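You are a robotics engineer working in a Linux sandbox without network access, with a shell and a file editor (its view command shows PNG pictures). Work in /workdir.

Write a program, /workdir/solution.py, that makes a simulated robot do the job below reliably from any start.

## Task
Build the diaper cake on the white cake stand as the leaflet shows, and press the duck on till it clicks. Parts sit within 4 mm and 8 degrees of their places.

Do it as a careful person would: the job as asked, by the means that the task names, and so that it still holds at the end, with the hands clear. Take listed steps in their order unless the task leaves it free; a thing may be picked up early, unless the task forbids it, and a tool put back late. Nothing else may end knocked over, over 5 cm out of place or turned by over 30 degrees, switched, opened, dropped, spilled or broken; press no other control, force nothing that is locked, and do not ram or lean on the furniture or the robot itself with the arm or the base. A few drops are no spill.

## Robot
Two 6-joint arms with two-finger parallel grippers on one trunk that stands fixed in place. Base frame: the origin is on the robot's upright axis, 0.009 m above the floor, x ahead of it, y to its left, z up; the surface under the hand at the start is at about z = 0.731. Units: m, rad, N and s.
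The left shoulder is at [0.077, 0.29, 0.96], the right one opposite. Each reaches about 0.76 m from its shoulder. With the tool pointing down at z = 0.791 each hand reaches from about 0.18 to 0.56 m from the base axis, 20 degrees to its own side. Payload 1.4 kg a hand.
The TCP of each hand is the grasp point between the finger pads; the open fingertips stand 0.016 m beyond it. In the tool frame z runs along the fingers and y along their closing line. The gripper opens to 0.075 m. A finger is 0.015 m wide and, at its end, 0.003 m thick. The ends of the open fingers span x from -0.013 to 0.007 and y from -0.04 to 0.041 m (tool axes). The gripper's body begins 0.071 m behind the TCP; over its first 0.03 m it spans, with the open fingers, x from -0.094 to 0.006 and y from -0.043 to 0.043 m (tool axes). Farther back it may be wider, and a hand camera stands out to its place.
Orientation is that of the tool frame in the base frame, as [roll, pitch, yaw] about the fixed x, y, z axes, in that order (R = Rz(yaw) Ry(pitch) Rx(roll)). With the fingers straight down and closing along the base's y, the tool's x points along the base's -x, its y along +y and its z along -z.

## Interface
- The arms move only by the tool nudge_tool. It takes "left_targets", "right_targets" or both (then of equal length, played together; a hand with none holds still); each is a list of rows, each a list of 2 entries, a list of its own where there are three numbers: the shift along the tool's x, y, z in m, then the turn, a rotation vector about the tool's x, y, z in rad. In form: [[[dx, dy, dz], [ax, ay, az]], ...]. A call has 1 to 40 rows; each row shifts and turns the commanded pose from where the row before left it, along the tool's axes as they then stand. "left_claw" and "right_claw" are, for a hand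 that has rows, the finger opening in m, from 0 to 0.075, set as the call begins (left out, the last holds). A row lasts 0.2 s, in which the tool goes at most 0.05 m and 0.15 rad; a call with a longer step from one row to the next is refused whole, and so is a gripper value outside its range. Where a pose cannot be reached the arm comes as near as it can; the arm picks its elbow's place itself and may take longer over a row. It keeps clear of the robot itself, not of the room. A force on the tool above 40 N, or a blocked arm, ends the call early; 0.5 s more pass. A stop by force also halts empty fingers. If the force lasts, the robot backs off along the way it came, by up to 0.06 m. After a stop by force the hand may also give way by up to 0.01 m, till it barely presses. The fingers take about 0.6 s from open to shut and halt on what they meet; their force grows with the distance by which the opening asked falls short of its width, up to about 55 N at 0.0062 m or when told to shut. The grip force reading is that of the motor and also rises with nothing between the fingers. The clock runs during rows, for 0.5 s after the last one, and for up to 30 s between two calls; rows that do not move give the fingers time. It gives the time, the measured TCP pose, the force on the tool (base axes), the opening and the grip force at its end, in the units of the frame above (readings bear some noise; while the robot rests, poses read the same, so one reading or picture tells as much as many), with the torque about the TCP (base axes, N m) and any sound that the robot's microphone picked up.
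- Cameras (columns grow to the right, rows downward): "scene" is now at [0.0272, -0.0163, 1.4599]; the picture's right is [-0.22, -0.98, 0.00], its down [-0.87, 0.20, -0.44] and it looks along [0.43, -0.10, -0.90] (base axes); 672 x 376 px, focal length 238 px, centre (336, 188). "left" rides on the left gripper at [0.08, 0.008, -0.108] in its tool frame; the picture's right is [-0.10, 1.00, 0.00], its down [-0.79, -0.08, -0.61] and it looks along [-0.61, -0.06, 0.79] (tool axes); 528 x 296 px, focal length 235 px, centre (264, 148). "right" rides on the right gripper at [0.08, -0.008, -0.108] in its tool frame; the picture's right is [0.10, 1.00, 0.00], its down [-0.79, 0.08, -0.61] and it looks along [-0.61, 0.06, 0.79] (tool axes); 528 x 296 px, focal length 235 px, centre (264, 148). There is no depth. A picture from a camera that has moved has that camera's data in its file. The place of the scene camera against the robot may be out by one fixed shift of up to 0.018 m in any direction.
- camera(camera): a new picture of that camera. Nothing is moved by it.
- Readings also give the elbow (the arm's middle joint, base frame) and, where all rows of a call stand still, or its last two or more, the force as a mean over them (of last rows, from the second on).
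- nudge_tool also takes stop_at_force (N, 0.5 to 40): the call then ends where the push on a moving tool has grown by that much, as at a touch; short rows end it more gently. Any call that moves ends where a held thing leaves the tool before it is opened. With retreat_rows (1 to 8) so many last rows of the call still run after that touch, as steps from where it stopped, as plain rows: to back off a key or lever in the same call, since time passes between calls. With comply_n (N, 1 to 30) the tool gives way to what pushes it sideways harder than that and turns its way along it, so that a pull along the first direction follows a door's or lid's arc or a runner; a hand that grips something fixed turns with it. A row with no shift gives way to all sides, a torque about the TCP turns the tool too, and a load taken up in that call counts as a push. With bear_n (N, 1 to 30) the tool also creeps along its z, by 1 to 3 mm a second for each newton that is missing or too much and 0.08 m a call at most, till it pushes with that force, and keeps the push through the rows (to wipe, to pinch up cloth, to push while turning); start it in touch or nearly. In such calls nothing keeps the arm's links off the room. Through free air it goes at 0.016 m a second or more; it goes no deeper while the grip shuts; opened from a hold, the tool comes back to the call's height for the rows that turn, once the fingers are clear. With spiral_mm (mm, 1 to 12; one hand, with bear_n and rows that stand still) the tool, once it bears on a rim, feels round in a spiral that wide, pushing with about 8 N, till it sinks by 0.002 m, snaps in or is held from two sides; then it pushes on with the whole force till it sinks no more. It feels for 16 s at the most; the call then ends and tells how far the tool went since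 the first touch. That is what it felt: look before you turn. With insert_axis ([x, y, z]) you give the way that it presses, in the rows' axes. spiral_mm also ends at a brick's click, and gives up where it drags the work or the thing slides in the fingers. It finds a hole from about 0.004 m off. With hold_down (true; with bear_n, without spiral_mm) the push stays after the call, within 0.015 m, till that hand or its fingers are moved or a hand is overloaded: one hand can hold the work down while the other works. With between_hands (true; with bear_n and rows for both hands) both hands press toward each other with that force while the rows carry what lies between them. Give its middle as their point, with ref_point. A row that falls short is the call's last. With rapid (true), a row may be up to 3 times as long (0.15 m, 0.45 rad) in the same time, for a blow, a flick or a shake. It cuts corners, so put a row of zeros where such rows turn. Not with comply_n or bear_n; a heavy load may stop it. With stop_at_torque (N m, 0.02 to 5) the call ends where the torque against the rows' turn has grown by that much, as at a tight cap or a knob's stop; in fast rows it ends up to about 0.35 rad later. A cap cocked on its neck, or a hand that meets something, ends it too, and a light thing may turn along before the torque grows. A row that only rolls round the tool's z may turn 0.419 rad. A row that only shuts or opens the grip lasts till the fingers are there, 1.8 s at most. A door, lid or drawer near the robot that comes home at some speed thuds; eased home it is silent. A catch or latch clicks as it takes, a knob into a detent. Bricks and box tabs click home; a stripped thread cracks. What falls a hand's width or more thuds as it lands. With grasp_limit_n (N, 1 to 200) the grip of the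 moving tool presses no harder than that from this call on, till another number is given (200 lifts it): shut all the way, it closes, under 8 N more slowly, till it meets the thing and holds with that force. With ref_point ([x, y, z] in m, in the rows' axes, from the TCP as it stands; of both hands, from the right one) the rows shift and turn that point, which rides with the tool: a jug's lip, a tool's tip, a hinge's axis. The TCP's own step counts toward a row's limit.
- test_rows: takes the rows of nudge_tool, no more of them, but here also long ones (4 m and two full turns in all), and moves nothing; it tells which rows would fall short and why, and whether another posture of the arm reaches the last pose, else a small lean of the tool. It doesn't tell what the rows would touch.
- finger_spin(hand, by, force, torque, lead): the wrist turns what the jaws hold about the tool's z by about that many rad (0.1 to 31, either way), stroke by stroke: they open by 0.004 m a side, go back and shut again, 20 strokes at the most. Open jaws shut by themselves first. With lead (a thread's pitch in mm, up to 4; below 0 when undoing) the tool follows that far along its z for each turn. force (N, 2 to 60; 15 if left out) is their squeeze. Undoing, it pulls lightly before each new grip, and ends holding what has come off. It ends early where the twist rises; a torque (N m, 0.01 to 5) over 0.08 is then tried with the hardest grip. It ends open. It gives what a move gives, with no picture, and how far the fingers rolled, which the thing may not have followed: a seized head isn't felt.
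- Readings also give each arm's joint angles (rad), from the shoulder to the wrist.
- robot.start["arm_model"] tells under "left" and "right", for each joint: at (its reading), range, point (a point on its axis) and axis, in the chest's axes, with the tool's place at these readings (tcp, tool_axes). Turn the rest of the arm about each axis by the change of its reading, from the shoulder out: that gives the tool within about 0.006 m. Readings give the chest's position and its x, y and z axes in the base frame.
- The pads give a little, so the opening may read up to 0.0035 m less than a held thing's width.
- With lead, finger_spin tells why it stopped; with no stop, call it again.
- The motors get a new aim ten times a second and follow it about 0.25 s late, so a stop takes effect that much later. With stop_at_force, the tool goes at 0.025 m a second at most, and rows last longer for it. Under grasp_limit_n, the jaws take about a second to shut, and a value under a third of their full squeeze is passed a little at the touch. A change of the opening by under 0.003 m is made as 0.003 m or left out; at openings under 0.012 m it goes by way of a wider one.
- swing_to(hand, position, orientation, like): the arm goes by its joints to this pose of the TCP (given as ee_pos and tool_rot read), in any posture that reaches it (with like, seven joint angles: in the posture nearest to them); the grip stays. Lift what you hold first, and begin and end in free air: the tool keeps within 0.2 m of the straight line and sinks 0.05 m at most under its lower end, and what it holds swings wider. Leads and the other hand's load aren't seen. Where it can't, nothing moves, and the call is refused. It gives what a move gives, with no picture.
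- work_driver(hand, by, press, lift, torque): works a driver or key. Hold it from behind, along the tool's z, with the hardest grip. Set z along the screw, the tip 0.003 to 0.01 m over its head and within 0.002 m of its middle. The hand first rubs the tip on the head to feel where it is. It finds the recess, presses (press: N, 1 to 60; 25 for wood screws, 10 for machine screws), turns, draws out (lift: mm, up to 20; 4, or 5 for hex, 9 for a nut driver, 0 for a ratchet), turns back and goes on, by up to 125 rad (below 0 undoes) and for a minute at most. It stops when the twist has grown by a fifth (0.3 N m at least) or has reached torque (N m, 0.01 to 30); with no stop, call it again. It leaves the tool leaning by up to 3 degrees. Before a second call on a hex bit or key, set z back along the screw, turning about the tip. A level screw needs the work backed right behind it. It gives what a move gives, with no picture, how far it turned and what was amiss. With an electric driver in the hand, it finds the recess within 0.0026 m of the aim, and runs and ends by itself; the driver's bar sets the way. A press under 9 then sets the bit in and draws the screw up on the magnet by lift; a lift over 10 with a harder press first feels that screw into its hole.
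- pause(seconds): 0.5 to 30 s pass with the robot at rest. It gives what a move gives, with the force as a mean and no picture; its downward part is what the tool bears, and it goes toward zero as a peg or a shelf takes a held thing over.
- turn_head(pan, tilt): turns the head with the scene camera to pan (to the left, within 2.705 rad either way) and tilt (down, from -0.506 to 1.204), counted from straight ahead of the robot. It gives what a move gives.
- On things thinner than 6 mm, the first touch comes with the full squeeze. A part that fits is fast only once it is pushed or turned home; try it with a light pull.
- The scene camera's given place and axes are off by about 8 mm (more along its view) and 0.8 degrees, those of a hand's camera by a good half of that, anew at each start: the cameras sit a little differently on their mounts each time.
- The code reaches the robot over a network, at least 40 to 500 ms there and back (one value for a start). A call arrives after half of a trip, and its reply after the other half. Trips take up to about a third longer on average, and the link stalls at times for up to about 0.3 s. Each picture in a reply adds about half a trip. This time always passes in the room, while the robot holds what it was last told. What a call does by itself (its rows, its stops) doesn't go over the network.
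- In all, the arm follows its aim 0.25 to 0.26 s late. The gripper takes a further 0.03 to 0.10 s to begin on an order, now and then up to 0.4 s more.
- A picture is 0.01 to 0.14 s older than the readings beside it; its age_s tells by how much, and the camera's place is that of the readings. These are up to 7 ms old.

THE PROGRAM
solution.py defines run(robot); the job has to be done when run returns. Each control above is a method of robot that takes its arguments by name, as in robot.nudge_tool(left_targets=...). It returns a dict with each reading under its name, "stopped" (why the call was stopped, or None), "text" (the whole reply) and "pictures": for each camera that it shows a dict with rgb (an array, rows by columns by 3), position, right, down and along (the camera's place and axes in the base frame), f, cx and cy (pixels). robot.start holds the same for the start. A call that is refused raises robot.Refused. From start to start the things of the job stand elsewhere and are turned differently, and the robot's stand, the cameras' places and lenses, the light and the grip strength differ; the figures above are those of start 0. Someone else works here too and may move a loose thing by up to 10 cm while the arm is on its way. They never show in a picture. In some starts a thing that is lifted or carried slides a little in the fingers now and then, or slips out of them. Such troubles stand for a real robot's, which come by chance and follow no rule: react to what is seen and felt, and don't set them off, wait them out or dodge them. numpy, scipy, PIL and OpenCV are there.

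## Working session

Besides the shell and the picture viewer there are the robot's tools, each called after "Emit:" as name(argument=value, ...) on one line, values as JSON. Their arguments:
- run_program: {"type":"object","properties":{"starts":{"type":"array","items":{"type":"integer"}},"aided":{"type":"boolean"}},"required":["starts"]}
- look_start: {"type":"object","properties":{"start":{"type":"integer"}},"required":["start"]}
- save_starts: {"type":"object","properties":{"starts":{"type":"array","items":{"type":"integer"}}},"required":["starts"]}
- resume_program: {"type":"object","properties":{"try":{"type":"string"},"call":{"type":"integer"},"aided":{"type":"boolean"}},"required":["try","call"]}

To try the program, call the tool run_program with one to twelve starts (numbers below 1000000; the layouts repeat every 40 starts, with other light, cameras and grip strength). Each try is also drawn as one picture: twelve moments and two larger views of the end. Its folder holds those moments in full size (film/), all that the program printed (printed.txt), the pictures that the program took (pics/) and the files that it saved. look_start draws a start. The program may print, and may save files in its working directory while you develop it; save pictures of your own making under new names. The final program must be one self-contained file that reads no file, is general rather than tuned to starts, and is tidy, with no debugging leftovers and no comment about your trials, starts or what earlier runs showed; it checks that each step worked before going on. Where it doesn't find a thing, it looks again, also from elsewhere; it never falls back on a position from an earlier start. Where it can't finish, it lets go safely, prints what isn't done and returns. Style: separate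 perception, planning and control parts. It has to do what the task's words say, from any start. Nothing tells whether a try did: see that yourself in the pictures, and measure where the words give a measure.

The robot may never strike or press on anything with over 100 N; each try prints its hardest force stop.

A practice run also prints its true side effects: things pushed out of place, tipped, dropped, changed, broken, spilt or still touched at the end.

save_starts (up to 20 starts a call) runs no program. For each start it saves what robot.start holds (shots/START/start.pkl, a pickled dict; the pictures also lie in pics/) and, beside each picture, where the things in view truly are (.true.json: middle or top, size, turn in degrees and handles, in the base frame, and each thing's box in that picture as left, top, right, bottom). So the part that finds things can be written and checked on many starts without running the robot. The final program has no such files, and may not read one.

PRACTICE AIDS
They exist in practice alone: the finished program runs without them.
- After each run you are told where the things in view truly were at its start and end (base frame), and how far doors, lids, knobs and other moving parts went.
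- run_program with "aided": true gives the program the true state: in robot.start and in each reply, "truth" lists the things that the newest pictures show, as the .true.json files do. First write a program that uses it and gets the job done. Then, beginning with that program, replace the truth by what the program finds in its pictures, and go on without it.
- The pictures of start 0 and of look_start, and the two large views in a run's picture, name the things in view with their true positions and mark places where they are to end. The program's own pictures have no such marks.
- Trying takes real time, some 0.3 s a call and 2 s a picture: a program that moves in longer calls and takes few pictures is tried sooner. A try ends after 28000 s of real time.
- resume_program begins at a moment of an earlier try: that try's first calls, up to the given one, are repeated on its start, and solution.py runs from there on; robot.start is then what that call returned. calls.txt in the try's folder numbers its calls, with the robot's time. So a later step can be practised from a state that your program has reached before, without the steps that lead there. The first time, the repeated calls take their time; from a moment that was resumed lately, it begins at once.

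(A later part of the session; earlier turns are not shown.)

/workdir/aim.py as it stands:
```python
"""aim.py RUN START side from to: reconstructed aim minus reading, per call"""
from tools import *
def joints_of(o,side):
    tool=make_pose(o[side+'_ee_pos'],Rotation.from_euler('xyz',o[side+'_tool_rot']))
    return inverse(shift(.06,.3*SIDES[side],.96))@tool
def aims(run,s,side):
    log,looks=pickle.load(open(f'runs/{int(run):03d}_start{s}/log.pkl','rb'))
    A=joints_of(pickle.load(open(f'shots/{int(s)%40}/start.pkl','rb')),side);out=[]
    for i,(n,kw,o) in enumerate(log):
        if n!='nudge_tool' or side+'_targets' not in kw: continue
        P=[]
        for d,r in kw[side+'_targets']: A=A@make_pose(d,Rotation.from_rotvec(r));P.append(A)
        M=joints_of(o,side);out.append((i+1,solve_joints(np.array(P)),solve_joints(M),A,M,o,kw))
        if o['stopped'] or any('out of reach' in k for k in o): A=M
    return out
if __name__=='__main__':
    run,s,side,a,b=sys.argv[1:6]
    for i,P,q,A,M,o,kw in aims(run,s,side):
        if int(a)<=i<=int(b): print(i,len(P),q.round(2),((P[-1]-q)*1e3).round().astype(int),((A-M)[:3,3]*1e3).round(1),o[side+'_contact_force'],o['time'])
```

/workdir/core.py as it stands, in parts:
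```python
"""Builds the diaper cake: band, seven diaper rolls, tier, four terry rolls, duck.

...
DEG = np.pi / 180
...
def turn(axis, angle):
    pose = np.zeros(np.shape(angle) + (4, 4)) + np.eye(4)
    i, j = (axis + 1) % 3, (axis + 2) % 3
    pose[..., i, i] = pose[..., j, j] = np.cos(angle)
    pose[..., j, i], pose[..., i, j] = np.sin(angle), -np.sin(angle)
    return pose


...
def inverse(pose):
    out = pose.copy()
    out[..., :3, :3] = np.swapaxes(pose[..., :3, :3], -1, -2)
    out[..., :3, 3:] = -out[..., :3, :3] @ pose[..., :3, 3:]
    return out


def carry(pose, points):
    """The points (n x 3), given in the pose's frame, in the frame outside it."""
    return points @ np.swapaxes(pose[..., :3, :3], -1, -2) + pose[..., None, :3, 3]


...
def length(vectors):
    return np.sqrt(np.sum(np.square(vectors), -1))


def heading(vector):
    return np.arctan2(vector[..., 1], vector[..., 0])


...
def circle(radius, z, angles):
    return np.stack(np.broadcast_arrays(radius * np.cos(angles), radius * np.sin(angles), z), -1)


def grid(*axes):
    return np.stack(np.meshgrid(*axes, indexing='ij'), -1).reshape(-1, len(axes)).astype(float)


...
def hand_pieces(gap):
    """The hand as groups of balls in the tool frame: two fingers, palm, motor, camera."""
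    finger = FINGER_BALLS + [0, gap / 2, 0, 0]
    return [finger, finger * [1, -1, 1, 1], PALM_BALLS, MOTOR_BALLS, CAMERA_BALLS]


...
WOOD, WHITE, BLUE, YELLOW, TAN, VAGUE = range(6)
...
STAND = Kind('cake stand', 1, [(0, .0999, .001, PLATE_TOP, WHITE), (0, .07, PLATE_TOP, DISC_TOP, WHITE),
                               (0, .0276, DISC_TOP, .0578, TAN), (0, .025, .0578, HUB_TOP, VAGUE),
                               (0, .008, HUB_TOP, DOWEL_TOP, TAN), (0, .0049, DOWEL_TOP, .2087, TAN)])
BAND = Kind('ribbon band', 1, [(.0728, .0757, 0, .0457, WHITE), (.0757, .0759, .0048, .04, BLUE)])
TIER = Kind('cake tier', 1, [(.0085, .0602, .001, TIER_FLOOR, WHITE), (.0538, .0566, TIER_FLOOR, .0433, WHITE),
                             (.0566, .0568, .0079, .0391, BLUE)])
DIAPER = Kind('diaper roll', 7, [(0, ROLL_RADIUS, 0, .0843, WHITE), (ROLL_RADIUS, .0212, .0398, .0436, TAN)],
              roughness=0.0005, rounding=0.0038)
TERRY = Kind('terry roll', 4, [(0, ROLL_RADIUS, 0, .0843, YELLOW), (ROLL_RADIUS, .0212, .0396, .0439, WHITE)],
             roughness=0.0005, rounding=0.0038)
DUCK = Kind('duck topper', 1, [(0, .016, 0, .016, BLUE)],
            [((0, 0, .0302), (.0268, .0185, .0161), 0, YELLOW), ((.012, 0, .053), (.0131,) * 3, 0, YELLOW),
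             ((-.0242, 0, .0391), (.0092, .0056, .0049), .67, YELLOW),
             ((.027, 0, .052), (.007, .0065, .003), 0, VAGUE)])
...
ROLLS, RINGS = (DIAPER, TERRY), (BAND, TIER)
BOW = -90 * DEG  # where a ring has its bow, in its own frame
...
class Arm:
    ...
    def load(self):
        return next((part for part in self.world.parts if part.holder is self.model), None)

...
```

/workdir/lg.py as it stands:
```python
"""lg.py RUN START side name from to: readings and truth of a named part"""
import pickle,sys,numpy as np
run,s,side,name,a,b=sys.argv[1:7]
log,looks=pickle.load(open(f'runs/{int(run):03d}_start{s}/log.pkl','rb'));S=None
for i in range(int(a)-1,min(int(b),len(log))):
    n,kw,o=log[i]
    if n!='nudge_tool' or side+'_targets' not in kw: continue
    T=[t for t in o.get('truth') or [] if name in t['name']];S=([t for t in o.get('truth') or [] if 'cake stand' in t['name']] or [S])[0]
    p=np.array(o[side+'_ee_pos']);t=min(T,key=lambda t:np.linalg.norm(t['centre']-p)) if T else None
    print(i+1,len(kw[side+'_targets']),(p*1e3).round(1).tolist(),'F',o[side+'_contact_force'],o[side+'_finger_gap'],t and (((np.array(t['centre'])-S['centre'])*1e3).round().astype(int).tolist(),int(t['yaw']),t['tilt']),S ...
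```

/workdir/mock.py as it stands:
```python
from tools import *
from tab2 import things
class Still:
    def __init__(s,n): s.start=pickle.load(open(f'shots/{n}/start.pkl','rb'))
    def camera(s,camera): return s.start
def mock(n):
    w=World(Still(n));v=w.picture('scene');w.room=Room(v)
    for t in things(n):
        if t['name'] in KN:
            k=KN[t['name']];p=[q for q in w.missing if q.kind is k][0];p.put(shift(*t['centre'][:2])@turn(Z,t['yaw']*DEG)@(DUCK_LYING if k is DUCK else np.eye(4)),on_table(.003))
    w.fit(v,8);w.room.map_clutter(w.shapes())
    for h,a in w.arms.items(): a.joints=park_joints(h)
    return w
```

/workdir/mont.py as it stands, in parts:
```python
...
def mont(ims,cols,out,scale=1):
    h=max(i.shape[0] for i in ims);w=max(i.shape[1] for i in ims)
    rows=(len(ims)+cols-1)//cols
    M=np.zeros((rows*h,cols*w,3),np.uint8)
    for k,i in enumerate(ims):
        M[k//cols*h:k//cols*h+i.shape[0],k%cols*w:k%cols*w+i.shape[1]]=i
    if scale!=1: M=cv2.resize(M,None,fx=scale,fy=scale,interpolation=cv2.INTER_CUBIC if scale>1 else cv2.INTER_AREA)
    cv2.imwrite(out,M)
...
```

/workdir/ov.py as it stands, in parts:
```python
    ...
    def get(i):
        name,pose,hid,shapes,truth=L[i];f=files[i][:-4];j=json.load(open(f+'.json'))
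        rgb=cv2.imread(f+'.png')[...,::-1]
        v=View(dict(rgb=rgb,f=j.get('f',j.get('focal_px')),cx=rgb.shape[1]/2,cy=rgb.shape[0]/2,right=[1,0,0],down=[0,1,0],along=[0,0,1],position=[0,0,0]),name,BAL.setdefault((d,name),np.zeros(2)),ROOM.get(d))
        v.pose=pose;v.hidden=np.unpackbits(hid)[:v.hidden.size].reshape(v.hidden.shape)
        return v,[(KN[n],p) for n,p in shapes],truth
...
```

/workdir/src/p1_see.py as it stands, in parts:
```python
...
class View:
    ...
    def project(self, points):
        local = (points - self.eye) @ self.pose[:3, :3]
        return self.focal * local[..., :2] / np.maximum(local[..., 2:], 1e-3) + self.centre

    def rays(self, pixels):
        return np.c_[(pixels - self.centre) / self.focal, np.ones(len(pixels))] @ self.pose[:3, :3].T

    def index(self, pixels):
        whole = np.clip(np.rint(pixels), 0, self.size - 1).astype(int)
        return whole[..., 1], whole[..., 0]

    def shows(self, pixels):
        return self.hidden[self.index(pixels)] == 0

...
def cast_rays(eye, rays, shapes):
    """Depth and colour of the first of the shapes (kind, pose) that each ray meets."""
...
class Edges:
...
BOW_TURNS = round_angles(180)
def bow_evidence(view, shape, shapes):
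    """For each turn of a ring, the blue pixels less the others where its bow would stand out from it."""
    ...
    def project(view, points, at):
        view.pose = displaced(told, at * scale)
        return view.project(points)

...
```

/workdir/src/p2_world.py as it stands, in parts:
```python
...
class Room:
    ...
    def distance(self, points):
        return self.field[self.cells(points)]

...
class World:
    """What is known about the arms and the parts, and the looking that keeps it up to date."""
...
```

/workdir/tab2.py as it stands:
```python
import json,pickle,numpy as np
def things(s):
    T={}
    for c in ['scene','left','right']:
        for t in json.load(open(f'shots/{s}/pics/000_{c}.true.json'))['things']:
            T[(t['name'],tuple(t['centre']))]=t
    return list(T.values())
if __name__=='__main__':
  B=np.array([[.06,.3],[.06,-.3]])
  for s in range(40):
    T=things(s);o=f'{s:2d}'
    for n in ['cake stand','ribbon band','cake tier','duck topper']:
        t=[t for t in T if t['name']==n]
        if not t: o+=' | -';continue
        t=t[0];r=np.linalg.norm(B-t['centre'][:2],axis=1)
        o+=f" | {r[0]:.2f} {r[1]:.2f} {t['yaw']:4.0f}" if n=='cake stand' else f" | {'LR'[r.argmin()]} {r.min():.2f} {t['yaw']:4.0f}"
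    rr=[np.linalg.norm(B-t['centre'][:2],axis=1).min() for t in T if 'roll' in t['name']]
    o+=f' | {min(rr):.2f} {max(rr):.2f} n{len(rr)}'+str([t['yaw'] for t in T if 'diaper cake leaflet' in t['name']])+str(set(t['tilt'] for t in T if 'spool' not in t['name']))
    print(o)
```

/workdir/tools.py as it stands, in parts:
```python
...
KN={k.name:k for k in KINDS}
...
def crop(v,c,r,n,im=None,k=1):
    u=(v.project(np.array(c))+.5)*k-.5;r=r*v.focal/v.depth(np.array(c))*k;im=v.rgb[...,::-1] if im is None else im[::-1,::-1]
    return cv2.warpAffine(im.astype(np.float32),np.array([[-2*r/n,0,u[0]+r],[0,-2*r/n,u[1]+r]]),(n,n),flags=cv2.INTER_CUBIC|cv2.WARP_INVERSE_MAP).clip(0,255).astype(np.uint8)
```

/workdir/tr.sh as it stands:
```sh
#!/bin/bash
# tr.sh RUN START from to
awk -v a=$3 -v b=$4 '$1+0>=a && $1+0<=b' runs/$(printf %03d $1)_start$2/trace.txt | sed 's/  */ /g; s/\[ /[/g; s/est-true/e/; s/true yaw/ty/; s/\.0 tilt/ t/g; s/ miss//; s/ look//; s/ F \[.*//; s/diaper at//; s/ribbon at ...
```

```bash
cd /workdir && python lg.py 17 0 right tier 408 421 | sed 's/, /,/g' | cut -c1-100; python aim.py 17 0 right 413 421 | sed 's/  */ /g; s/, /,/g'; grep -h RELEASED runs/017_*/trace.txt | sed 's/  */ /g; s/\[ /[/g; s/RELEASED misfit//; s/ at \[[^]]*\]//; s/est-true/e/; s/true yaw/ty/' | awk '{printf "%s | ", $0} NR%2==0 {print ""}'
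```

```text
408 5 [557.0,-351.8,764.6] F [1.3,-1.0,-0.3] 0.0304 ([186,-251,-83],-108,0) [0.416,-0.068,0.836] 
409 1 [556.7,-351.2,764.4] F [-0.1,0.2,1.9] 0.0033 ([185,-252,-82],-108,1) [0.416,-0.068,0.836] 
410 5 [551.8,-351.6,785.2] F [-0.3,-0.3,-1.3] 0.0033 ([180,-251,-63],-108,1) [0.416,-0.068,0.836] 
412 32 [371.2,43.4,906.0] F [-3.3,-2.6,-2.0] 0.0033 ([-95,132,56],10,2) [0.416,-0.068,0.836] 
413 8 [341.4,63.6,811.9] F [0.3,0.2,0.6] 0.0033 ([-128,139,-39],22,0) [0.416,-0.068,0.836] 
415 4 [340.6,60.4,780.8] F [-0.3,0.3,1.2] 0.0033 ([-129,135,-74],22,4) [0.416,-0.068,0.836] 
416 5 [340.1,60.3,775.3] F [-2.1,-4.5,3.2] 0.0033 ([-130,134,-79],22,4) [0.416,-0.068,0.836] 
417 5 [343.8,64.3,774.1] F [-3.0,-2.4,3.7] 0.0033 ([-126,138,-80],22,3) [0.416,-0.068,0.836] 
418 2 [343.1,64.2,775.0] F [0.5,1.1,0.9] 0.0033 ([-126,138,-80],22,3) [0.416,-0.068,0.836] 
419 5 [342.2,64.3,776.2] F [0.9,0.3,0.4] 0.0033 ([-127,138,-79],22,3) [0.416,-0.068,0.836] 
420 3 [342.0,63.5,774.6] F [-2.8,-2.2,2.3] 0.0033 ([-128,138,-80],22,3) [0.416,-0.068,0.836] 
421 4 [342.0,64.0,774.1] F [-1.3,-3.6,4.2] 0.0033 ([-128,138,-80],22,3) [0.416,-0.068,0.836] 
413 8 [ 0.92 0.79 1.39 0.73 -0.1 -0.51] [-1 12 -3 -8 -9 -5] [-0.1 1.7 -4.3] [0.3,0.2,0.6] 773.4
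415 4 [ 0.92 0.83 1.45 0.63 -0.09 -0.51] [ -3 18 -17 -1 -2 -5] [ 2.7 2. -3.6] [-0.3,0.3,1.2] 775.4
416 5 [ 0.92 0.84 1.45 0.63 -0.09 -0.51] [ -4 20 -12 -21 -3 -6] [ 4.5 3.8 -5.7] [-2.1,-4.5,3.2] 777.1
417 5 [ 0.92 0.85 1.45 0.61 -0.09 -0.51] [ -1 25 -4 -17 -1 -5] [ 1.3 0.5 -9.5] [-3.0,-2.4,3.7] 778.9
418 2 [ 0.92 0.84 1.45 0.61 -0.09 -0.51] [ -3 -10 -6 40 -3 -6] [-2.4 -5.3 5.2] [0.5,1.1,0.9] 780.0
419 5 [ 0.92 0.84 1.45 0.62 -0.09 -0.5 ] [ -1 8 -12 3 2 -8] [ 2.1 1.2 -0.5] [0.9,0.3,0.4] 781.7
420 3 [ 0.92 0.84 1.45 0.61 -0.09 -0.5 ] [ -1 17 -11 -1 3 -10] [ 1.7 0.4 -4.5] [-2.8,-2.2,2.3] 783.1
421 4 [ 0.93 0.84 1.46 0.6 -0.09 -0.5 ] [ -2 25 -10 -3 2 -12] [ 1.1 -1.1 -8.6] [-1.3,-3.6,4.2] 784.6
56  0.23 ribbon yaw 110 tilt 0.0 e [-0.3 0.9 -2.1] ty 110.0 tilt 0 | 96  0.35 diaper yaw 30 tilt 0.0 e [-1.2 0.5 -0.9] ty 68.0 tilt 0 | 
135  1.21 diaper yaw -80 tilt 2.3 e [0.8 3. 0.5] ty -12.0 tilt 0 | 169  0.37 diaper yaw -80 tilt 0.0 e [-0.4 -0.7 -0.9] ty -13.0 tilt 0 | 
202  0.24 diaper yaw -0 tilt 0.0 e [-0.7 -0.3 -0.9] ty -177.0 tilt 0 | 236  0.27 diaper yaw -100 tilt 0.0 e [0.4 -0.1 -0.9] ty 125.0 tilt 0 | 
267  1.11 diaper yaw -90 tilt 0.0 e [-0.5 1.3 -0.8] ty 140.0 tilt 0 | 299  0.37 diaper yaw -90 tilt 0.0 e [0.4 0.6 -0.8] ty 139.0 tilt 0 | 
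327  0.69 diaper yaw 110 tilt 0.0 e [0.1 0.5 0.2] ty -116.0 tilt 0 | 359  0.10 diaper yaw 60 tilt 0.0 e [-1.1 0.4 -0.8] ty -166.0 tilt 0 | 
396  0.50 diaper yaw 60 tilt 0.0 e [-0.2 0.3 -0.8] ty -180.0 tilt 0 | 444  0.68 cake t yaw -90 tilt 0.0 e [-0.6 -1.1 -0.3] ty -89.0 tilt 0 | 
489  0.32 cake t yaw 110 tilt 0.0 e [0.1 0.3 -1.4] ty 111.0 tilt 0 | 523  0.22 terry yaw 40 tilt 0.0 e [-0.2 1.6 -1.8] ty 132.0 tilt 0 | 
557  0.28 terry yaw -20 tilt 0.0 e [0.8 0.5 -1.8] ty -115.0 tilt 0 | 604  0.15 terry yaw 90 tilt 0.0 e [-0.1 0.5 -1.9] ty 113.0 tilt 0 | 
640  0.29 terry yaw -10 tilt 0.0 e [1.2 -1.2 -1.9] ty 71.0 tilt 0 | 685  1.34 duck t yaw 114 tilt 1.2 e [2.5 3.2 -1.7] ty 113.0 tilt 0 | 
725  1.98 duck t yaw 114 tilt 3.1 e [4.7 5.3 -1.7] ty 111.0 tilt 0 | 60  0.53 ribbon yaw 90 tilt 0.0 e [1.7 0.6 -0.1] ty 90.0 tilt 0 | 
96  0.53 ribbon yaw 90 tilt 0.2 e [0.3 0.4 -0.1] ty 89.0 tilt 0 | 130  0.53 diaper yaw 30 tilt 0.0 e [-0.4 -1.8 -1.8] ty 50.0 tilt 0 | 
172  0.78 diaper yaw 10 tilt 0.0 e [-1.9 -1.3 -1.8] ty -119.0 tilt 0 | 208  0.14 diaper yaw 10 tilt 0.0 e [0.3 -0.4 -1.8] ty -118.0 tilt 0 | 
243  0.50 diaper yaw 0 tilt 0.0 e [-0.3 0.3 -1.8] ty 44.0 tilt 0 | 275  0.09 diaper yaw 0 tilt 0.0 e [-0.6 -0.1 -1.9] ty -119.0 tilt 0 | 
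309  0.41 diaper yaw -30 tilt 0.0 e [-0.3 1. -1.9] ty -107.0 tilt 0 | 355  0.22 diaper yaw -60 tilt 0.0 e [-1.2 0.3 -1.9] ty 123.0 tilt 0 | 
386  0.48 diaper yaw -50 tilt 0.0 e [-0.3 -1. -0.8] ty 177.0 tilt 0 | 417  0.21 diaper yaw -50 tilt 0.0 e [-1.7 -2.1 -0.8] ty 177.0 tilt 0 | 
447  0.32 diaper yaw -50 tilt 0.0 e [-1.7 -1.4 -0.8] ty 177.0 tilt 0 | 479  0.60 diaper yaw -50 tilt 0.0 e [-1.7 -1.6 -0.8] ty 177.0 tilt 0 | 
506  1.07 diaper yaw -40 tilt 0.0 e [-1.8 -1.2 -0.8] ty -174.0 tilt 0 | 62  0.63 ribbon yaw 70 tilt 0.1 e [-0.3 -0.9 0.2] ty 70.0 tilt 0 | 
95  0.34 diaper yaw 20 tilt 0.0 e [-0.1 0. -0.8] ty -173.0 tilt 0 | 129  0.38 diaper yaw 20 tilt 0.0 e [-0.2 0.7 -0.8] ty 57.0 tilt 0 | 
162  0.41 diaper yaw 10 tilt 0.0 e [0.5 0.7 -0.9] ty 165.0 tilt 0 | 196  0.14 diaper yaw -40 tilt 0.0 e [0.3 0.3 -0.9] ty -120.0 tilt 0 | 
231  0.59 diaper yaw -10 tilt 0.0 e [-0. 1.3 -0.8] ty -122.0 tilt 0 | 266  0.16 diaper yaw -80 tilt 0.0 e [0.8 0.6 -0.9] ty 114.0 tilt 0 | 
327  0.68 diaper yaw 10 tilt 0.0 e [1.4 1.1 -0.9] ty 172.0 tilt 0 | 361  0.11 cake t yaw 110 tilt 0.0 e [-1.6 1.6 -0.4] ty 112.0 tilt 0 | 
398  0.11 cake t yaw 70 tilt 0.0 e [0.2 0.1 -1.4] ty 73.0 tilt 0 | 70  0.58 ribbon yaw 130 tilt 0.2 e [0.3 -0.2 -0.2] ty 132.0 tilt 0 | 
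102  0.67 diaper yaw -40 tilt 0.0 e [0.5 0.9 -1.8] ty -2.0 tilt 0 | 147  0.64 diaper yaw -40 tilt 0.0 e [0.3 1.9 -1.8] ty -1.0 tilt 0 | 
180  0.14 diaper yaw 50 tilt 0.0 e [0.5 -0.1 -1.9] ty -72.0 tilt 0 | 215  0.31 diaper yaw 10 tilt 0.0 e [-0.4 -0.1 -1.9] ty 68.0 tilt 0 | 
246  0.67 diaper yaw -20 tilt 0.0 e [-0.2 0.2 -1.9] ty 117.0 tilt 0 | 278  0.32 diaper yaw 10 tilt 0.0 e [-0.2 0.3 -1.8] ty -45.0 tilt 0 | 
308  0.29 diaper yaw -40 tilt 0.0 e [-0.6 0. -1.8] ty -44.0 tilt 0 | 342  0.32 diaper yaw 0 tilt 0.0 e [0.4 -0.3 -1.8] ty -154.0 tilt 0 | 
401  0.23 cake t yaw 130 tilt 0.0 e [-0.2 -0.6 -1.3] ty 135.0 tilt 0 | 436  0.77 terry yaw 20 tilt 0.0 e [1.2 -0.7 -2.9] ty 100.0 tilt 0 | 
469  0.54 terry yaw 20 tilt 0.0 e [2.3 -0.3 -2.9] ty 101.0 tilt 0 | 504  0.63 terry yaw 10 tilt 0.0 e [-0.5 0.5 -2.9] ty 66.0 tilt 0 | 
539  0.13 terry yaw 10 tilt 0.0 e [0.6 -0.3 -2.8] ty 16.0 tilt 0 | 573  0.49 terry yaw 90 tilt 0.0 e [0.2 -1.4 -2.8] ty -55.0 tilt 0 | 
618  0.94 duck t yaw 126 tilt 6.1 e [1. 0.9 -2.4] ty 127.0 tilt 0 | 648  0.58 duck t yaw 131 tilt 4.7 e [0.3 -0.6 -2.7] ty 132.0 tilt 0 | 
```

```bash
cd /workdir && cat > score.py <<'EOF'
"""score.py RUN [starts]: true final errors from an aided run's log"""
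import pickle,sys,glob,numpy as np
D=np.pi/180
def wrap(a): return (a+180)%360-180
def final(log):
    S=None;rolls={'diaper roll':[],'terry roll':[]};one={}
    for n,kw,o in log:
        T=o.get('truth') or [];s=[t for t in T if t['name']=='cake stand']
        if not s: continue
        S=s[0]
        for t in T:
            d=(np.array(t['centre'])-S['centre'])*1e3+[0,0,105];c=complex(*d[:2])*np.exp(-1j*S['yaw']*D)
            if t['name'] in rolls and abs(c)<65 and abs(d[2]-(63.5 if 'diaper' in t['name'] else 152.5))<6:
                rolls[t['name']]=[r for r in rolls[t['name']] if abs(r[0]-c)>20]+[(c,t['tilt'])]
            elif t['name'] in ('ribbon band','cake tier','duck topper'):
                y=t['yaw']-S['yaw'];one[t['name']]=(c-{'r':-3j,'c':-1j,'d':.7}[t['name'][0]]*np.exp(1j*y*D),d[2]-{'r':39,'c':128,'d':232}[t['name'][0]],y,t['tilt'])
    return rolls,one
def errs(rolls,ph):
    return [np.array([abs(c-r*np.exp(1j*(ph+a+np.arange(n)*360/n)*D)).min() for c,_ in rolls[k]]) for k,r,a,n in (('diaper roll',49.7,90,7),('terry roll',31,45,4))]
def report(rolls,one):
    if 'ribbon band' not in one: return 'no band'
    b=one['ribbon band'][2];P=b+np.arange(-10,10,.25)
    ph=P[np.argmin([np.sum(np.concatenate(errs(rolls,p)+[[0]])**2) for p in P])];e=errs(rolls,ph)
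    return (f"diapers {e[0].round(1)} terry {e[1].round(1)} (by band's turn max {np.concatenate(errs(rolls,b)+[[0]]).max():.1f}) tilt {max([0]+[t for k in rolls for _,t in rolls[k]])} "
      +' '.join(f"{k.split()[k[0]!='d']} {abs(v[0]):.1f}/{v[1]:.0f}/{wrap(v[2]-ph):.0f}°" for k,v in one.items()))
if __name__=='__main__':
    for d in sorted(glob.glob(f'runs/{int(sys.argv[1]):03d}_*'),key=lambda d:int(d.split('start')[1])):
        log,looks=pickle.load(open(d+'/log.pkl','rb'));r=final(log)
        print(d.split('start')[1],report(*r),'snap' if any('snap' in (o.get('heard') or '') for _,_,o in log) else 'NO SNAP')
EOF
python score.py 17; cat t_bow.py
```

```text
0 diapers [1.  2.2 1.8 1.1 2.3 1.2 0.6] terry [2.6 2.  1.7 0.3] (by band's turn max 2.5) tilt 0 band 1.3/0/0° tier 1.0/0/2° duck 0.8/0/2° snap
2 diapers [0.5 2.2 0.7 0.8 0.6 2.2] terry [] (by band's turn max 2.2) tilt 0 band 0.1/0/-0° tier 254.9/-106/151° duck 328.7/-215/1° NO SNAP
5 diapers [1.  3.2 1.8 0.7 1.3 1.2 1.4] terry [] (by band's turn max 4.2) tilt 0 band 1.3/0/-1° tier 0.3/0/2° duck 231.6/-216/-133° NO SNAP
7 diapers [1.2 2.  1.  0.5 0.5 2.5 1.4] terry [1.1 2.  1.1 1.6] (by band's turn max 3.2) tilt 0 band 1.0/0/2° tier 0.7/0/4° duck 0.7/0/2° snap
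from bowdata import *
def prep(view,shapes,pose,kind):
    h,w=view.hidden.shape
    depth,colours=(a.reshape(w,h).T for a in cast_rays(view.eye,view.rays(grid(range(w),range(h))),shapes))
    telling=(view.hidden==0)&~ndimage.binary_dilation(colours==BLUE)
    return depth,telling*(view.colours[...,BLUE]-.3*(view.colours[...,WOOD]+view.colours[...,WHITE])*1.3)
def ev(view,pre,pose,kind,par,yaws):
    W,x0,x1,mid,h0,h1=np.array(par)/1e3
    depth,gain=pre
    x,y,z=grid(np.linspace(x0,x1,5),np.linspace(-1,1,61),np.linspace(-1,1,15)).T
    pts=carry(pose@turn(Z,yaws),np.c_[kind.tubes[-1][1]+x,W*y,mid+z*(h0+(h1-h0)*abs(y))])
    r,c=view.index(view.project(pts))
    flat=np.sort(np.where(view.depth(pts)<depth[r,c],r*depth.shape[1]+c,0),1)
    return np.sum(gain.ravel()[flat[:,1:]]*(np.diff(flat,axis=1)>0),1)
for k,L in data().items():
    L=[(s,i,v,prep(v,[(k,P)],P,k),P,off) for s,i,v,P,off,sup in L]
    use=[d for d in L if 10<abs(d[5])<110]
    f=lambda par:-sum(ev(d[2],d[3],d[4],k,par,np.zeros(1)).max() for d in use)
    par=np.array([26 if k is BAND else 21,0,3,23,4,9.]);best=f(par)
    for st in (1,.5,.5):
        for j in (0,1,2,3,5):
            for sg in (1,-1):
                while True:
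                    p=par.copy();p[j]+=sg*st;c=f(p)
                    if c<best: par,best=p,c
                    else: break
    print(k.name,par,best)
    Y_=round_angles(180);E={}
    for s,i,v,pre,P,off in L:
        e=E[s,i]=ev(v,pre,P,k,par,Y_);far=abs(wrap(Y_))>.12
        if e.max()>3:print(s,i,f'off {off:.0f} best {wrap(Y_[e.argmax()])/DEG:.0f} sc {e.max():.0f} true {e[0]:.0f} far {e[far].max():.0f}',end=' | ' if i%2==0 else '\n')
    for s in (33,35,12):
        e=sum(v for kk,v in E.items() if kk[0]==s);print('\nsum',s,np.roll(e,4)[:9].round(),e[far].max())
```

```bash
cd /workdir && cat > bowdata2.py <<'EOF'
from ov import *
def data(runs):
    out=[]
    for d in sorted(sum([glob.glob(f'runs/{r:03d}_*') for r in runs],[])):
        run,s=int(d[5:8]),int(d.split('start')[1]);get,L,log=load(run,s);last={}
        for i,(name,pose,hid,shapes,T) in L.items():
            if name=='scene': continue
            for n,P in shapes:
                k=KN[n];t=[t for t in T if t['name']==n]
                if k not in RINGS or not t or length(pose[:3,3]-P[:3,3])>.33: continue
                P=P@turn(Z,t[0]['yaw']*DEG-heading(P[:3,0]));eye=carry(inverse(P),pose[None,:3,3])[0]
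                if any(length(eye-e)<.04 for e in last.get(k,[])): continue
                last.setdefault(k,[]).append(eye)
                v,sh,_=get(i);sh=[(a,P if a is k else b) for a,b in sh]
                b=carry(P,circle(k.tubes[-1][1]+.003,.025,np.array([BOW])))
                if v.shows(v.project(b))[0] and abs(wrap(heading(eye)-BOW))<110*DEG: out.append((run,s,i,k,v,P,sh,eye))
    return out
if __name__=='__main__':
    D=data([17]);ims=[]
    for run,s,i,k,v,P,sh,eye in D:
        e=bow_evidence(v,(k,P),sh);es=ndimage.gaussian_filter1d(e,1,mode='wrap')
        if e.max()>25:
            tx=f"{s}/{i} {k.name[-4:]} az {wrap(heading(eye)-BOW)/DEG:.0f} el {np.arctan2(eye[2],length(eye[:2]))/DEG:.0f} sc {e.max():.0f} err {wrap(BOW_TURNS[es.argmax()])/DEG:.0f}"
            im=crop(v,carry(P,circle(k.tubes[-1][1],.025,np.array([BOW])))[0],.04,260);cv2.putText(im,tx,(2,12),0,.38,(0,0,255),1);ims.append(im)
    print(len(D),len(ims));mont.mont(ims[:24],6,'v/a.png')
EOF
python bowdata2.py
```

```text
45 29
```

View /workdir/v/a.png

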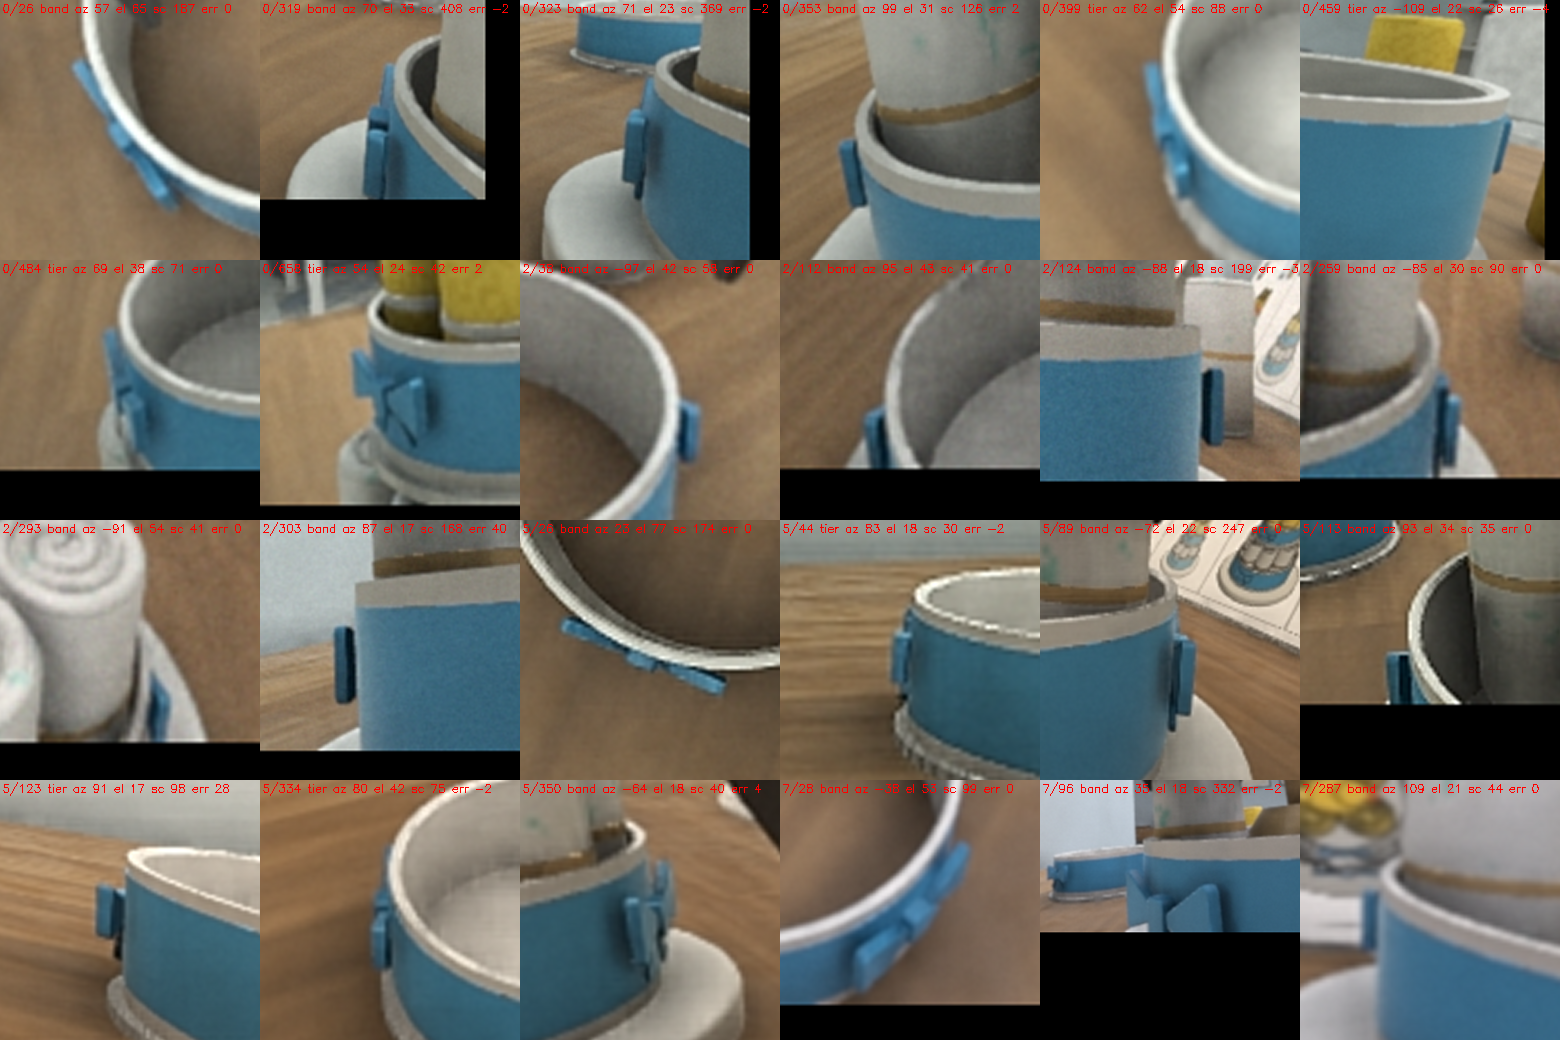

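```bash
cd /workdir && cat > t_bow2.py <<'EOF'
from bowdata2 import *
def prep(view,shapes):
    h,w=view.hidden.shape
    depth,colours=(a.reshape(w,h).T for a in cast_rays(view.eye,view.rays(grid(range(w),range(h))),shapes))
    return depth,view.colours@[-1,-1,1,-1]*(view.hidden==0)*~ndimage.binary_dilation(colours==BLUE)
def ev(view,pre,pose,kind,par,yaws):
    W,x0,x1,mid,h0,h1=np.array(par)/1e3
    depth,gain=pre
    x,y,z=grid(np.linspace(x0,x1,5),np.linspace(-1,1,61),np.linspace(-1,1,15)).T
    pts=carry(pose@turn(Z,yaws+BOW),np.c_[kind.tubes[-1][1]+x,W*y,mid+z*(h0+(h1-h0)*abs(y))])
    r,c=view.index(view.project(pts))
    flat=np.sort(np.where(view.depth(pts)<depth[r,c],r*depth.shape[1]+c,0),1)
    return np.sum(gain.ravel()[flat[:,1:]]*(np.diff(flat,axis=1)>0),1)
D=data([17]);Y_=np.arange(-12,13)*DEG
for k in RINGS:
    L=[(s,i,v,prep(v,sh),P,eye) for run,s,i,kk,v,P,sh,eye in D if kk is k and length(eye)>.15]
    f=lambda par:-sum(ev(d[2],d[3],d[4],k,par,np.zeros(1)).max() for d in L)
    par=np.array([25 if k is BAND else 18.7,-1,3,25.5,4,8.]);best=b0=f(par)
    for st in (1,.5,.25):
        for j in (0,1,2,3,5):
            for sg in (1,-1):
                while True:
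                    p=par.copy();p[j]+=sg*st;c=f(p)
                    if c<best: par,best=p,c
                    else: break
    print(k.name,par,b0,best)
    for s,i,v,pre,P,eye in L:
        e=ndimage.gaussian_filter1d(ev(v,pre,P,k,par,Y_),1.5);j=e.argmax()
        if e.max()>15:print(f'{s}/{i} az {wrap(heading(eye)-BOW)/DEG:.0f} el {np.arctan2(eye[2],length(eye[:2]))/DEG:.0f} err {j-12} sc {e.max():.0f} sharp {e.max()-e[abs(np.arange(25)-j)>=5].max():.0f}',end=' | ')
    print()
EOF
python t_bow2.py
```

```text
ribbon band [25.75 -0.25  3.   25.75  4.    8.  ] -2545.9819620220846 -2635.6036243093067
0/26 az 57 el 65 err 0 sc 151 sharp 68 | 0/319 az 70 el 33 err -1 sc 392 sharp 138 | 0/323 az 71 el 23 err 0 sc 347 sharp 105 | 0/353 az 99 el 31 err 0 sc 112 sharp 91 | 2/38 az -97 el 42 err 2 sc 43 sharp 20 | 2/112 az 95 el 43 err 1 sc 27 sharp 7 | 2/124 az -88 el 18 err -2 sc 176 sharp 41 | 2/259 az -85 el 30 err -3 sc 81 sharp 16 | 2/293 az -91 el 54 err -2 sc 24 sharp 8 | 2/303 az 87 el 17 err 3 sc 127 sharp 43 | 5/26 az 23 el 77 err -1 sc 143 sharp 78 | 5/89 az -72 el 22 err 0 sc 229 sharp 60 | 5/113 az 93 el 34 err 0 sc 24 sharp 6 | 5/350 az -64 el 18 err 6 sc 29 sharp 7 | 7/28 az -38 el 53 err 0 sc 78 sharp 33 | 7/96 az 35 el 18 err 0 sc 336 sharp 25 | 7/287 az 109 el 21 err -2 sc 35 sharp 26 | 7/302 az 95 el 30 err 0 sc 162 sharp 71 | 
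cake tier [19.2  -0.5   2.25 26.5   4.    6.  ] -357.80971391587605 -490.0023172239546
0/399 az 62 el 54 err 0 sc 72 sharp 25 | 0/459 az -109 el 22 err -3 sc 20 sharp 19 | 0/484 az 69 el 38 err 1 sc 56 sharp 12 | 0/658 az 54 el 24 err 2 sc 44 sharp 8 | 5/44 az 83 el 18 err -1 sc 29 sharp 6 | 5/123 az 91 el 17 err -3 sc 88 sharp 10 | 5/334 az 80 el 42 err -4 sc 58 sharp 10 | 5/379 az -87 el 6 err 1 sc 23 sharp 0 | 7/347 az 95 el 30 err 2 sc 26 sharp 4 | 7/376 az 47 el 2 err -12 sc 30 sharp 0 | 7/523 az 107 el 51 err 1 sc 19 sharp 22 | 7/554 az 58 el 26 err 4 sc 17 sharp 2 | 7/594 az 46 el 24 err 0 sc 38 sharp 14 | 
```

```bash
cd /workdir && ./tr.sh 17 0 116 135 | grep -v scene | sed 's/all [0-9]* //; s/yaw [-0-9]* tilt/t/; s/ty [-0-9]*//'; ./tr.sh 17 5 283 327 | grep -v scene | sed 's/all [0-9]* //; s/yaw [-0-9]* tilt/t/; s/ty [-0-9]*//'; ./tr.sh 17 5 267 283 | grep PLACE
```

```text
116 right 0.98 part 73 0.97  [-22.2 -68. 122.7] t 0.3 e [-0.2 0. -0.3]  t 1
117 left 0.97 part 72 1.00  [-22.2 -68.1 122.5] t 0.2 e [-0.2 -0.1 -0.5]  t 1
118 glide [-2.2 -1.5 -1.3] z 150
119 right 0.97 part 57 0.95  [-18.4 -49.4 113.9] t 0.7 e [-0.4 -0.4 -1.1]  t 1
120 left 0.95 part 54 0.98  [-18.3 -49.5 113.7] t 0.8 e [-0.3 -0.5 -1.3]  t 1
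123 settle [0.4 -0.6 -1.3]
124 glide [-0.6 -0.3 3. ] z 134
125 glide [-0.2 -0. 0.6] z 116
126 glide [0.8 -0.1 0.4] z 106
127 glide [0.3 -0.8 0.3] z 101
128 glide [0.8 -0.2 -0.4] z 98
129 right 0.96 part 21 1.00  [-15.5 -47.8 62.6] t 0.2 e [0.5 -0.8 -1.4]  t 1
130 left 0.95 part 14 0.71  [-15.6 -47.7 62.2] t 0.3 e [0.4 -0.7 -1.8]  t 1
131 grip (np.float64(0.066),) 0.0663 0.0
132 glide [-2.5 0.1 -7.6] z 122
133 glide [-0.7 0.1 -3.1] z 147
134 right 0.96 part 25 1.00  [-15.6 -47. 62.1] t 0.0 e [0.4 -1. -0.9]  t 0
135 left 0.97 part 26 0.96  [-15.2 -43. 63.5] t 2.3 e [0.8 3. 0.5]  t 0
135 RELEASED misfit 1.21  [-15.2 -43. 63.5] t 2.3 e [0.8 3. 0.5]  t 0
135 PICK right diaper roll [403. -110. 64.] pitch 2 q [0.4 0.6 1.7 0.8 0. 1.4] t=277 cpu=46
283 right 0.95 part 57 0.89  [-17.9 48.7 115.5] t 0.4 e [1.1 0.7 -0.5]  t 1
284 settle [-0.4 -0.1 0.5]
285 glide [-0.4 -0.5 -1. ] z 147
286 glide [-1.3 0.1 0.6] z 129
287 glide [-0.6 -0.4 0.2] z 119
288 glide [0.6 -0.9 3.5] z 114
289 glide [2.2 -1.3 6.3] z 111
290 glide [-2.2 0.3 -0.5] z 156
291 left 0.96 part 72 0.99  [-20.7 47.9 114.8] t 0.5 e [-0.7 -0.1 -0.2]  t 2
292 right 0.94 part 58 0.90  [-19.3 47.5 114.5] t 0.6 e [0.7 -0.5 -0.5]  t 2
294 settle [0.5 -0.2 -0.9]
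295 glide [-0.2 0.2 -0.9] z 147
296 glide [-0.4 -0.2 0.1] z 129
297 glide [-1.3 -0.1 -1.6] z 119
298 glide [-0.3 -0.7 2.2] z 114
299 glide [1.5 -1.3 4.9] z 111
300 glide [0.8 1.4 -0. ] z 156
301 left 0.99 part 71 0.99  [-16.6 50. 115.3] t 0.0 e [0.4 1. -0.7]  t 2
302 right 0.95 part 57 0.91  [-16.1 49.8 115.4] t 0.1 e [0.9 0.8 -0.6]  t 2
304 settle [0.3 0.4 -1.5]
305 glide [-0.7 1.2 -0.6] z 147
306 glide [1.1 0.7 0.6] z 129
307 glide [1.7 0.3 3.5] z 119
308 glide [0.5 -1.3 3.3] z 114
309 glide [1.3 -1.4 6.2] z 111
310 glide [-1.6 -1.5 -0.3] z 156
311 left 0.98 part 70 0.99  [-18.4 46.8 114.8] t 0.3 e [0.6 0.8 -0.2]  t 2
312 right 0.96 part 57 0.88  [-17.8 46.6 114.9] t 0.4 e [1.2 0.6 -0.1]  t 2
315 settle [0.1 0.1 0.3]
316 glide [-0.3 1.5 -0.9] z 147
317 glide [0.7 1.2 -0.5] z 129
318 glide [-0.6 -0.2 -1.1] z 119
319 glide [-0.6 -0.6 0.6] z 114
320 glide [-0.3 -0.5 3.4] z 111
321 left 0.99 part 37 0.97  [-16.9 46.4 73.3] t 0.2 e [1.1 0.4 -0.7]  t 1
322 right 0.95 part 0 0.00  [-16.7 46.3 73.3] t 0.2 e [1.3 0.3 -0.7]  t 1
323 grip (np.float64(0.060000000000000005),) 0.0593 0.1
324 glide [-0.2 -1. -2.1] z 139
325 glide [0.6 -1.4 2.1] z 162
326 left 0.95 part 5 1.00  [-18.4 48. 62.1] t 0.0 e [1.6 1. -0.9]  t 0
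327 right 0.95 part 0 0.00  [-18.6 48.1 62.1] t 0.0 e [1.4 1.1 -0.9]  t 0
327 RELEASED misfit 0.68  [-18.6 48.1 62.1] t 0.0 e [1.4 1.1 -0.9]  t 0
275 PLACE cake [-16. 47.6 20. ] yaw 0
```

```bash
cd /workdir && python lg.py 17 5 left diaper 284 289 | sed 's/, /,/g'; python lg.py 17 5 left diaper 316 320 | sed 's/, /,/g'; cat t_jam.py; python ov.py 17 5 2 1.5 321 322 311 312
```

```text
284 5 [493.2,131.5,890.9] F [-1.5,1.8,0.5] 0.0386 ([-18,46,11],171,2) [0.507,0.084,0.845] 
285 2 [493.5,130.7,880.4] F [0.4,-0.5,1.5] 0.0386 ([-18,46,1],171,2) [0.507,0.084,0.845] 
286 5 [492.6,131.1,863.8] F [0.1,0.6,0.6] 0.0386 ([-18,47,-16],171,2) [0.507,0.084,0.845] 
287 5 [493.3,130.4,853.4] F [-0.5,-0.7,0.8] 0.0386 ([-18,46,-27],171,2) [0.507,0.084,0.845] 
288 3 [494.6,129.9,851.5] F [-1.0,0.8,3.2] 0.0384 ([-16,46,-28],171,1) [0.507,0.084,0.845] 
289 5 [496.2,129.5,851.3] F [-1.3,1.6,2.9] 0.0384 ([-15,46,-28],171,1) [0.508,0.083,0.845] 
316 2 [496.1,133.8,880.2] F [0.4,-1.3,1.3] 0.0386 ([-18,49,0],172,2) [0.509,0.083,0.845] 
317 5 [497.1,133.3,862.5] F [0.1,-0.6,1.2] 0.0386 ([-17,48,-17],172,2) [0.509,0.083,0.845] 
318 4 [495.0,129.3,851.7] F [-1.8,0.3,0.9] 0.0386 ([-18,46,-28],171,1) [0.509,0.083,0.845] 
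319 3 [495.0,129.0,848.4] F [-0.3,-1.1,1.5] 0.0384 ([-18,46,-31],171,2) [0.509,0.083,0.845] 
320 3 [495.3,129.1,848.2] F [-2.6,0.9,3.0] 0.0384 ([-18,46,-31],171,1) [0.509,0.083,0.845] 
from ov import *
get,L,log=load(14,38)
for i in (216,222,229,235):
    v,sh,T=get(i); st=[p for k,p in sh if k is STAND][0]
    mount=World(type('R',(),dict(start=pickle.load(open('shots/38/start.pkl','rb'))))).arms['left'].mount
    tool=v.pose@inverse(mount)
    jam=shift(z=.115-tool[2,3])@tool
    pts=carry(inverse(jam)@st,np.array([[0,0,.197],[0,0,.21],[0,0,.17],[0,0,.14]]))
    print(i,tool[:3,3]*1e3,'\n',pts*1e3)
    cam=carry(inverse(st)@jam,np.array([[.087,0,-.118],[.08,.008,-.108]]));print('cam',cam*1e3,length(cam[:,:2])*1e3)
for i in (218,219,220,226,227,232,233,238,239,240): print(i,log[i-1][2]['left_contact_force'],log[i-1][2]['left_moment'])
```

View /workdir/v/a.png

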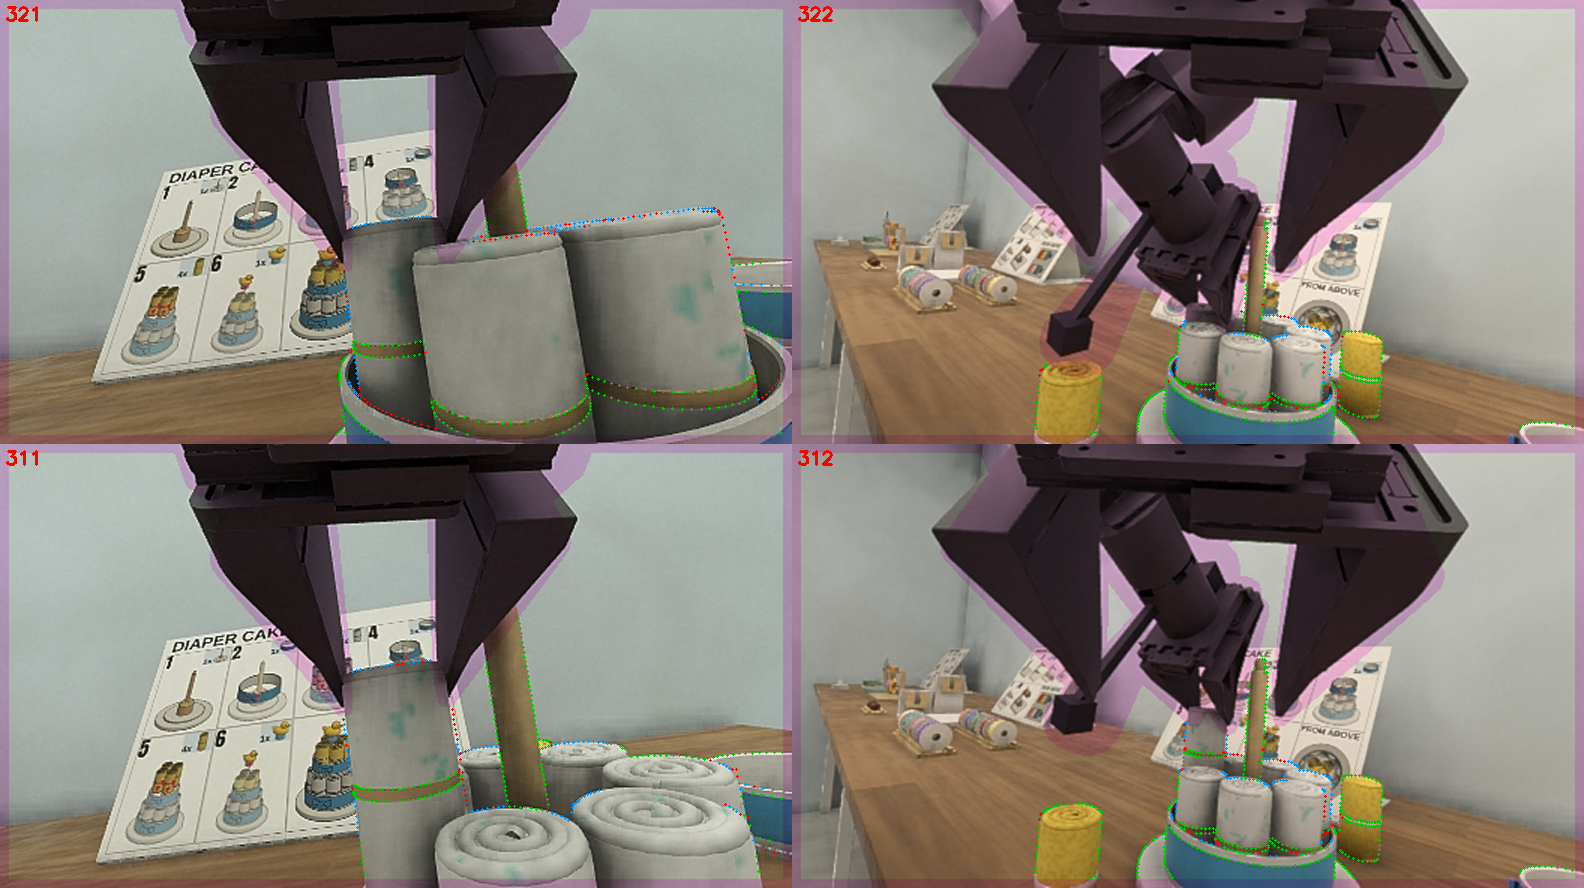

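```bash
cd /workdir && cat > t_est.py <<'EOF'
"""t_est.py RUN: estimate errors (radial, tangential) of seated rolls at the last look before the next step"""
from ov import *
for d in sorted(glob.glob(f'runs/{int(sys.argv[1]):03d}_*')):
    log,looks=pickle.load(open(d+'/log.pkl','rb'))
    for k,z in ((DIAPER,.03),(TERRY,.12)):
        out=None
        for i,name,pose,hid,shapes,T in looks:
            S=[p for n,p in shapes if n==STAND.name];ST=[t for t in T if t['name']==STAND.name]
            if not S or not ST: continue
            R=[complex(*(p@[0,0,.042,1]-S[0][:,3])[:2]) for n,p in shapes if n==k.name and length((p-S[0])[:2,3])<.06 and p[2,3]<z]
            TT=np.array([complex(*(np.array(t['centre'])-ST[0]['centre'])[:2]) for t in T if t['name']==k.name])
            nxt=[p for n,p in shapes if n==(TIER if k is DIAPER else DUCK).name]
            if len(R)>=k.count and len(TT)==k.count and nxt and nxt[0][2,3]<.04:
                out=(i,np.array([(r-TT[abs(TT-r).argmin()])/(r/abs(r))*1e3 for r in R]))
        if out: print(d[9:],k.name[:5],out[0],'rad',out[1].real.round(1),'tan',out[1].imag.round(1))
EOF
python t_est.py 17; python - <<'EOF'
from ov import *
get,L,log=load(17,5)
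v,sh,T=get(321); st=[p for k,p in sh if k is STAND][0]
from mock import Still
mount=World(Still(5)).arms['left'].mount
tool=v.pose@inverse(mount)
print(carry(inverse(tool)@st,np.array([[0,0,.21],[0,0,.199],[0,0,.18]]))*1e3)
for g in hand_pieces(.0386+.0025): print(round((STAND.distance(carry(inverse(st)@tool,g[:,:3]))-g[:,3]).min()*1e3,1),end=' ')
print([log[i-1][2]['left_moment'] for i in (286,287,288,289,298,299,319,320)])
EOF
```

```text
start0 diape 459 rad [0.1 0.  0.7 0.4 0.5 0.2 0.3] tan [ 0.1 -0.5  0.3 -0.  -0.4 -0.1 -0.5]
start0 terry 644 rad [1.3 1.3 0.4 0.7] tan [ 0.8 -0.5 -0.4  0. ]
start5 diape 374 rad [-0.5 -0.2  1.   0.7 -0.1  0.3  0.2] tan [ 0.6 -0.7 -1.5 -0.7  0.2  0.1 -0.4]
start7 diape 371 rad [-0.3 -0.5 -0.3 -0.7  0.6  0.5 -0.3] tan [-0.3 -0.3 -0.2  0.3 -1.   0.3 -0.1]
start7 terry 577 rad [ 1.5 -0.7 -0.1 -0.6] tan [-0.1 -0.2 -0.9  0.5]
[[-89.57 -41.77 -46.36]
 [-80.47 -42.44 -40.21]
 [-64.76 -43.59 -29.58]]
56.0 -0.6 13.5 40.5 95.8 [[0.06, 0.08, -0.07], [0.03, 0.09, 0.01], [-0.08, -0.13, -0.07], [-0.13, -0.14, -0.12], [-0.13, -0.11, -0.07], [-0.19, -0.28, -0.11], [-0.04, -0.06, -0.04], [-0.19, -0.23, -0.2]]
```

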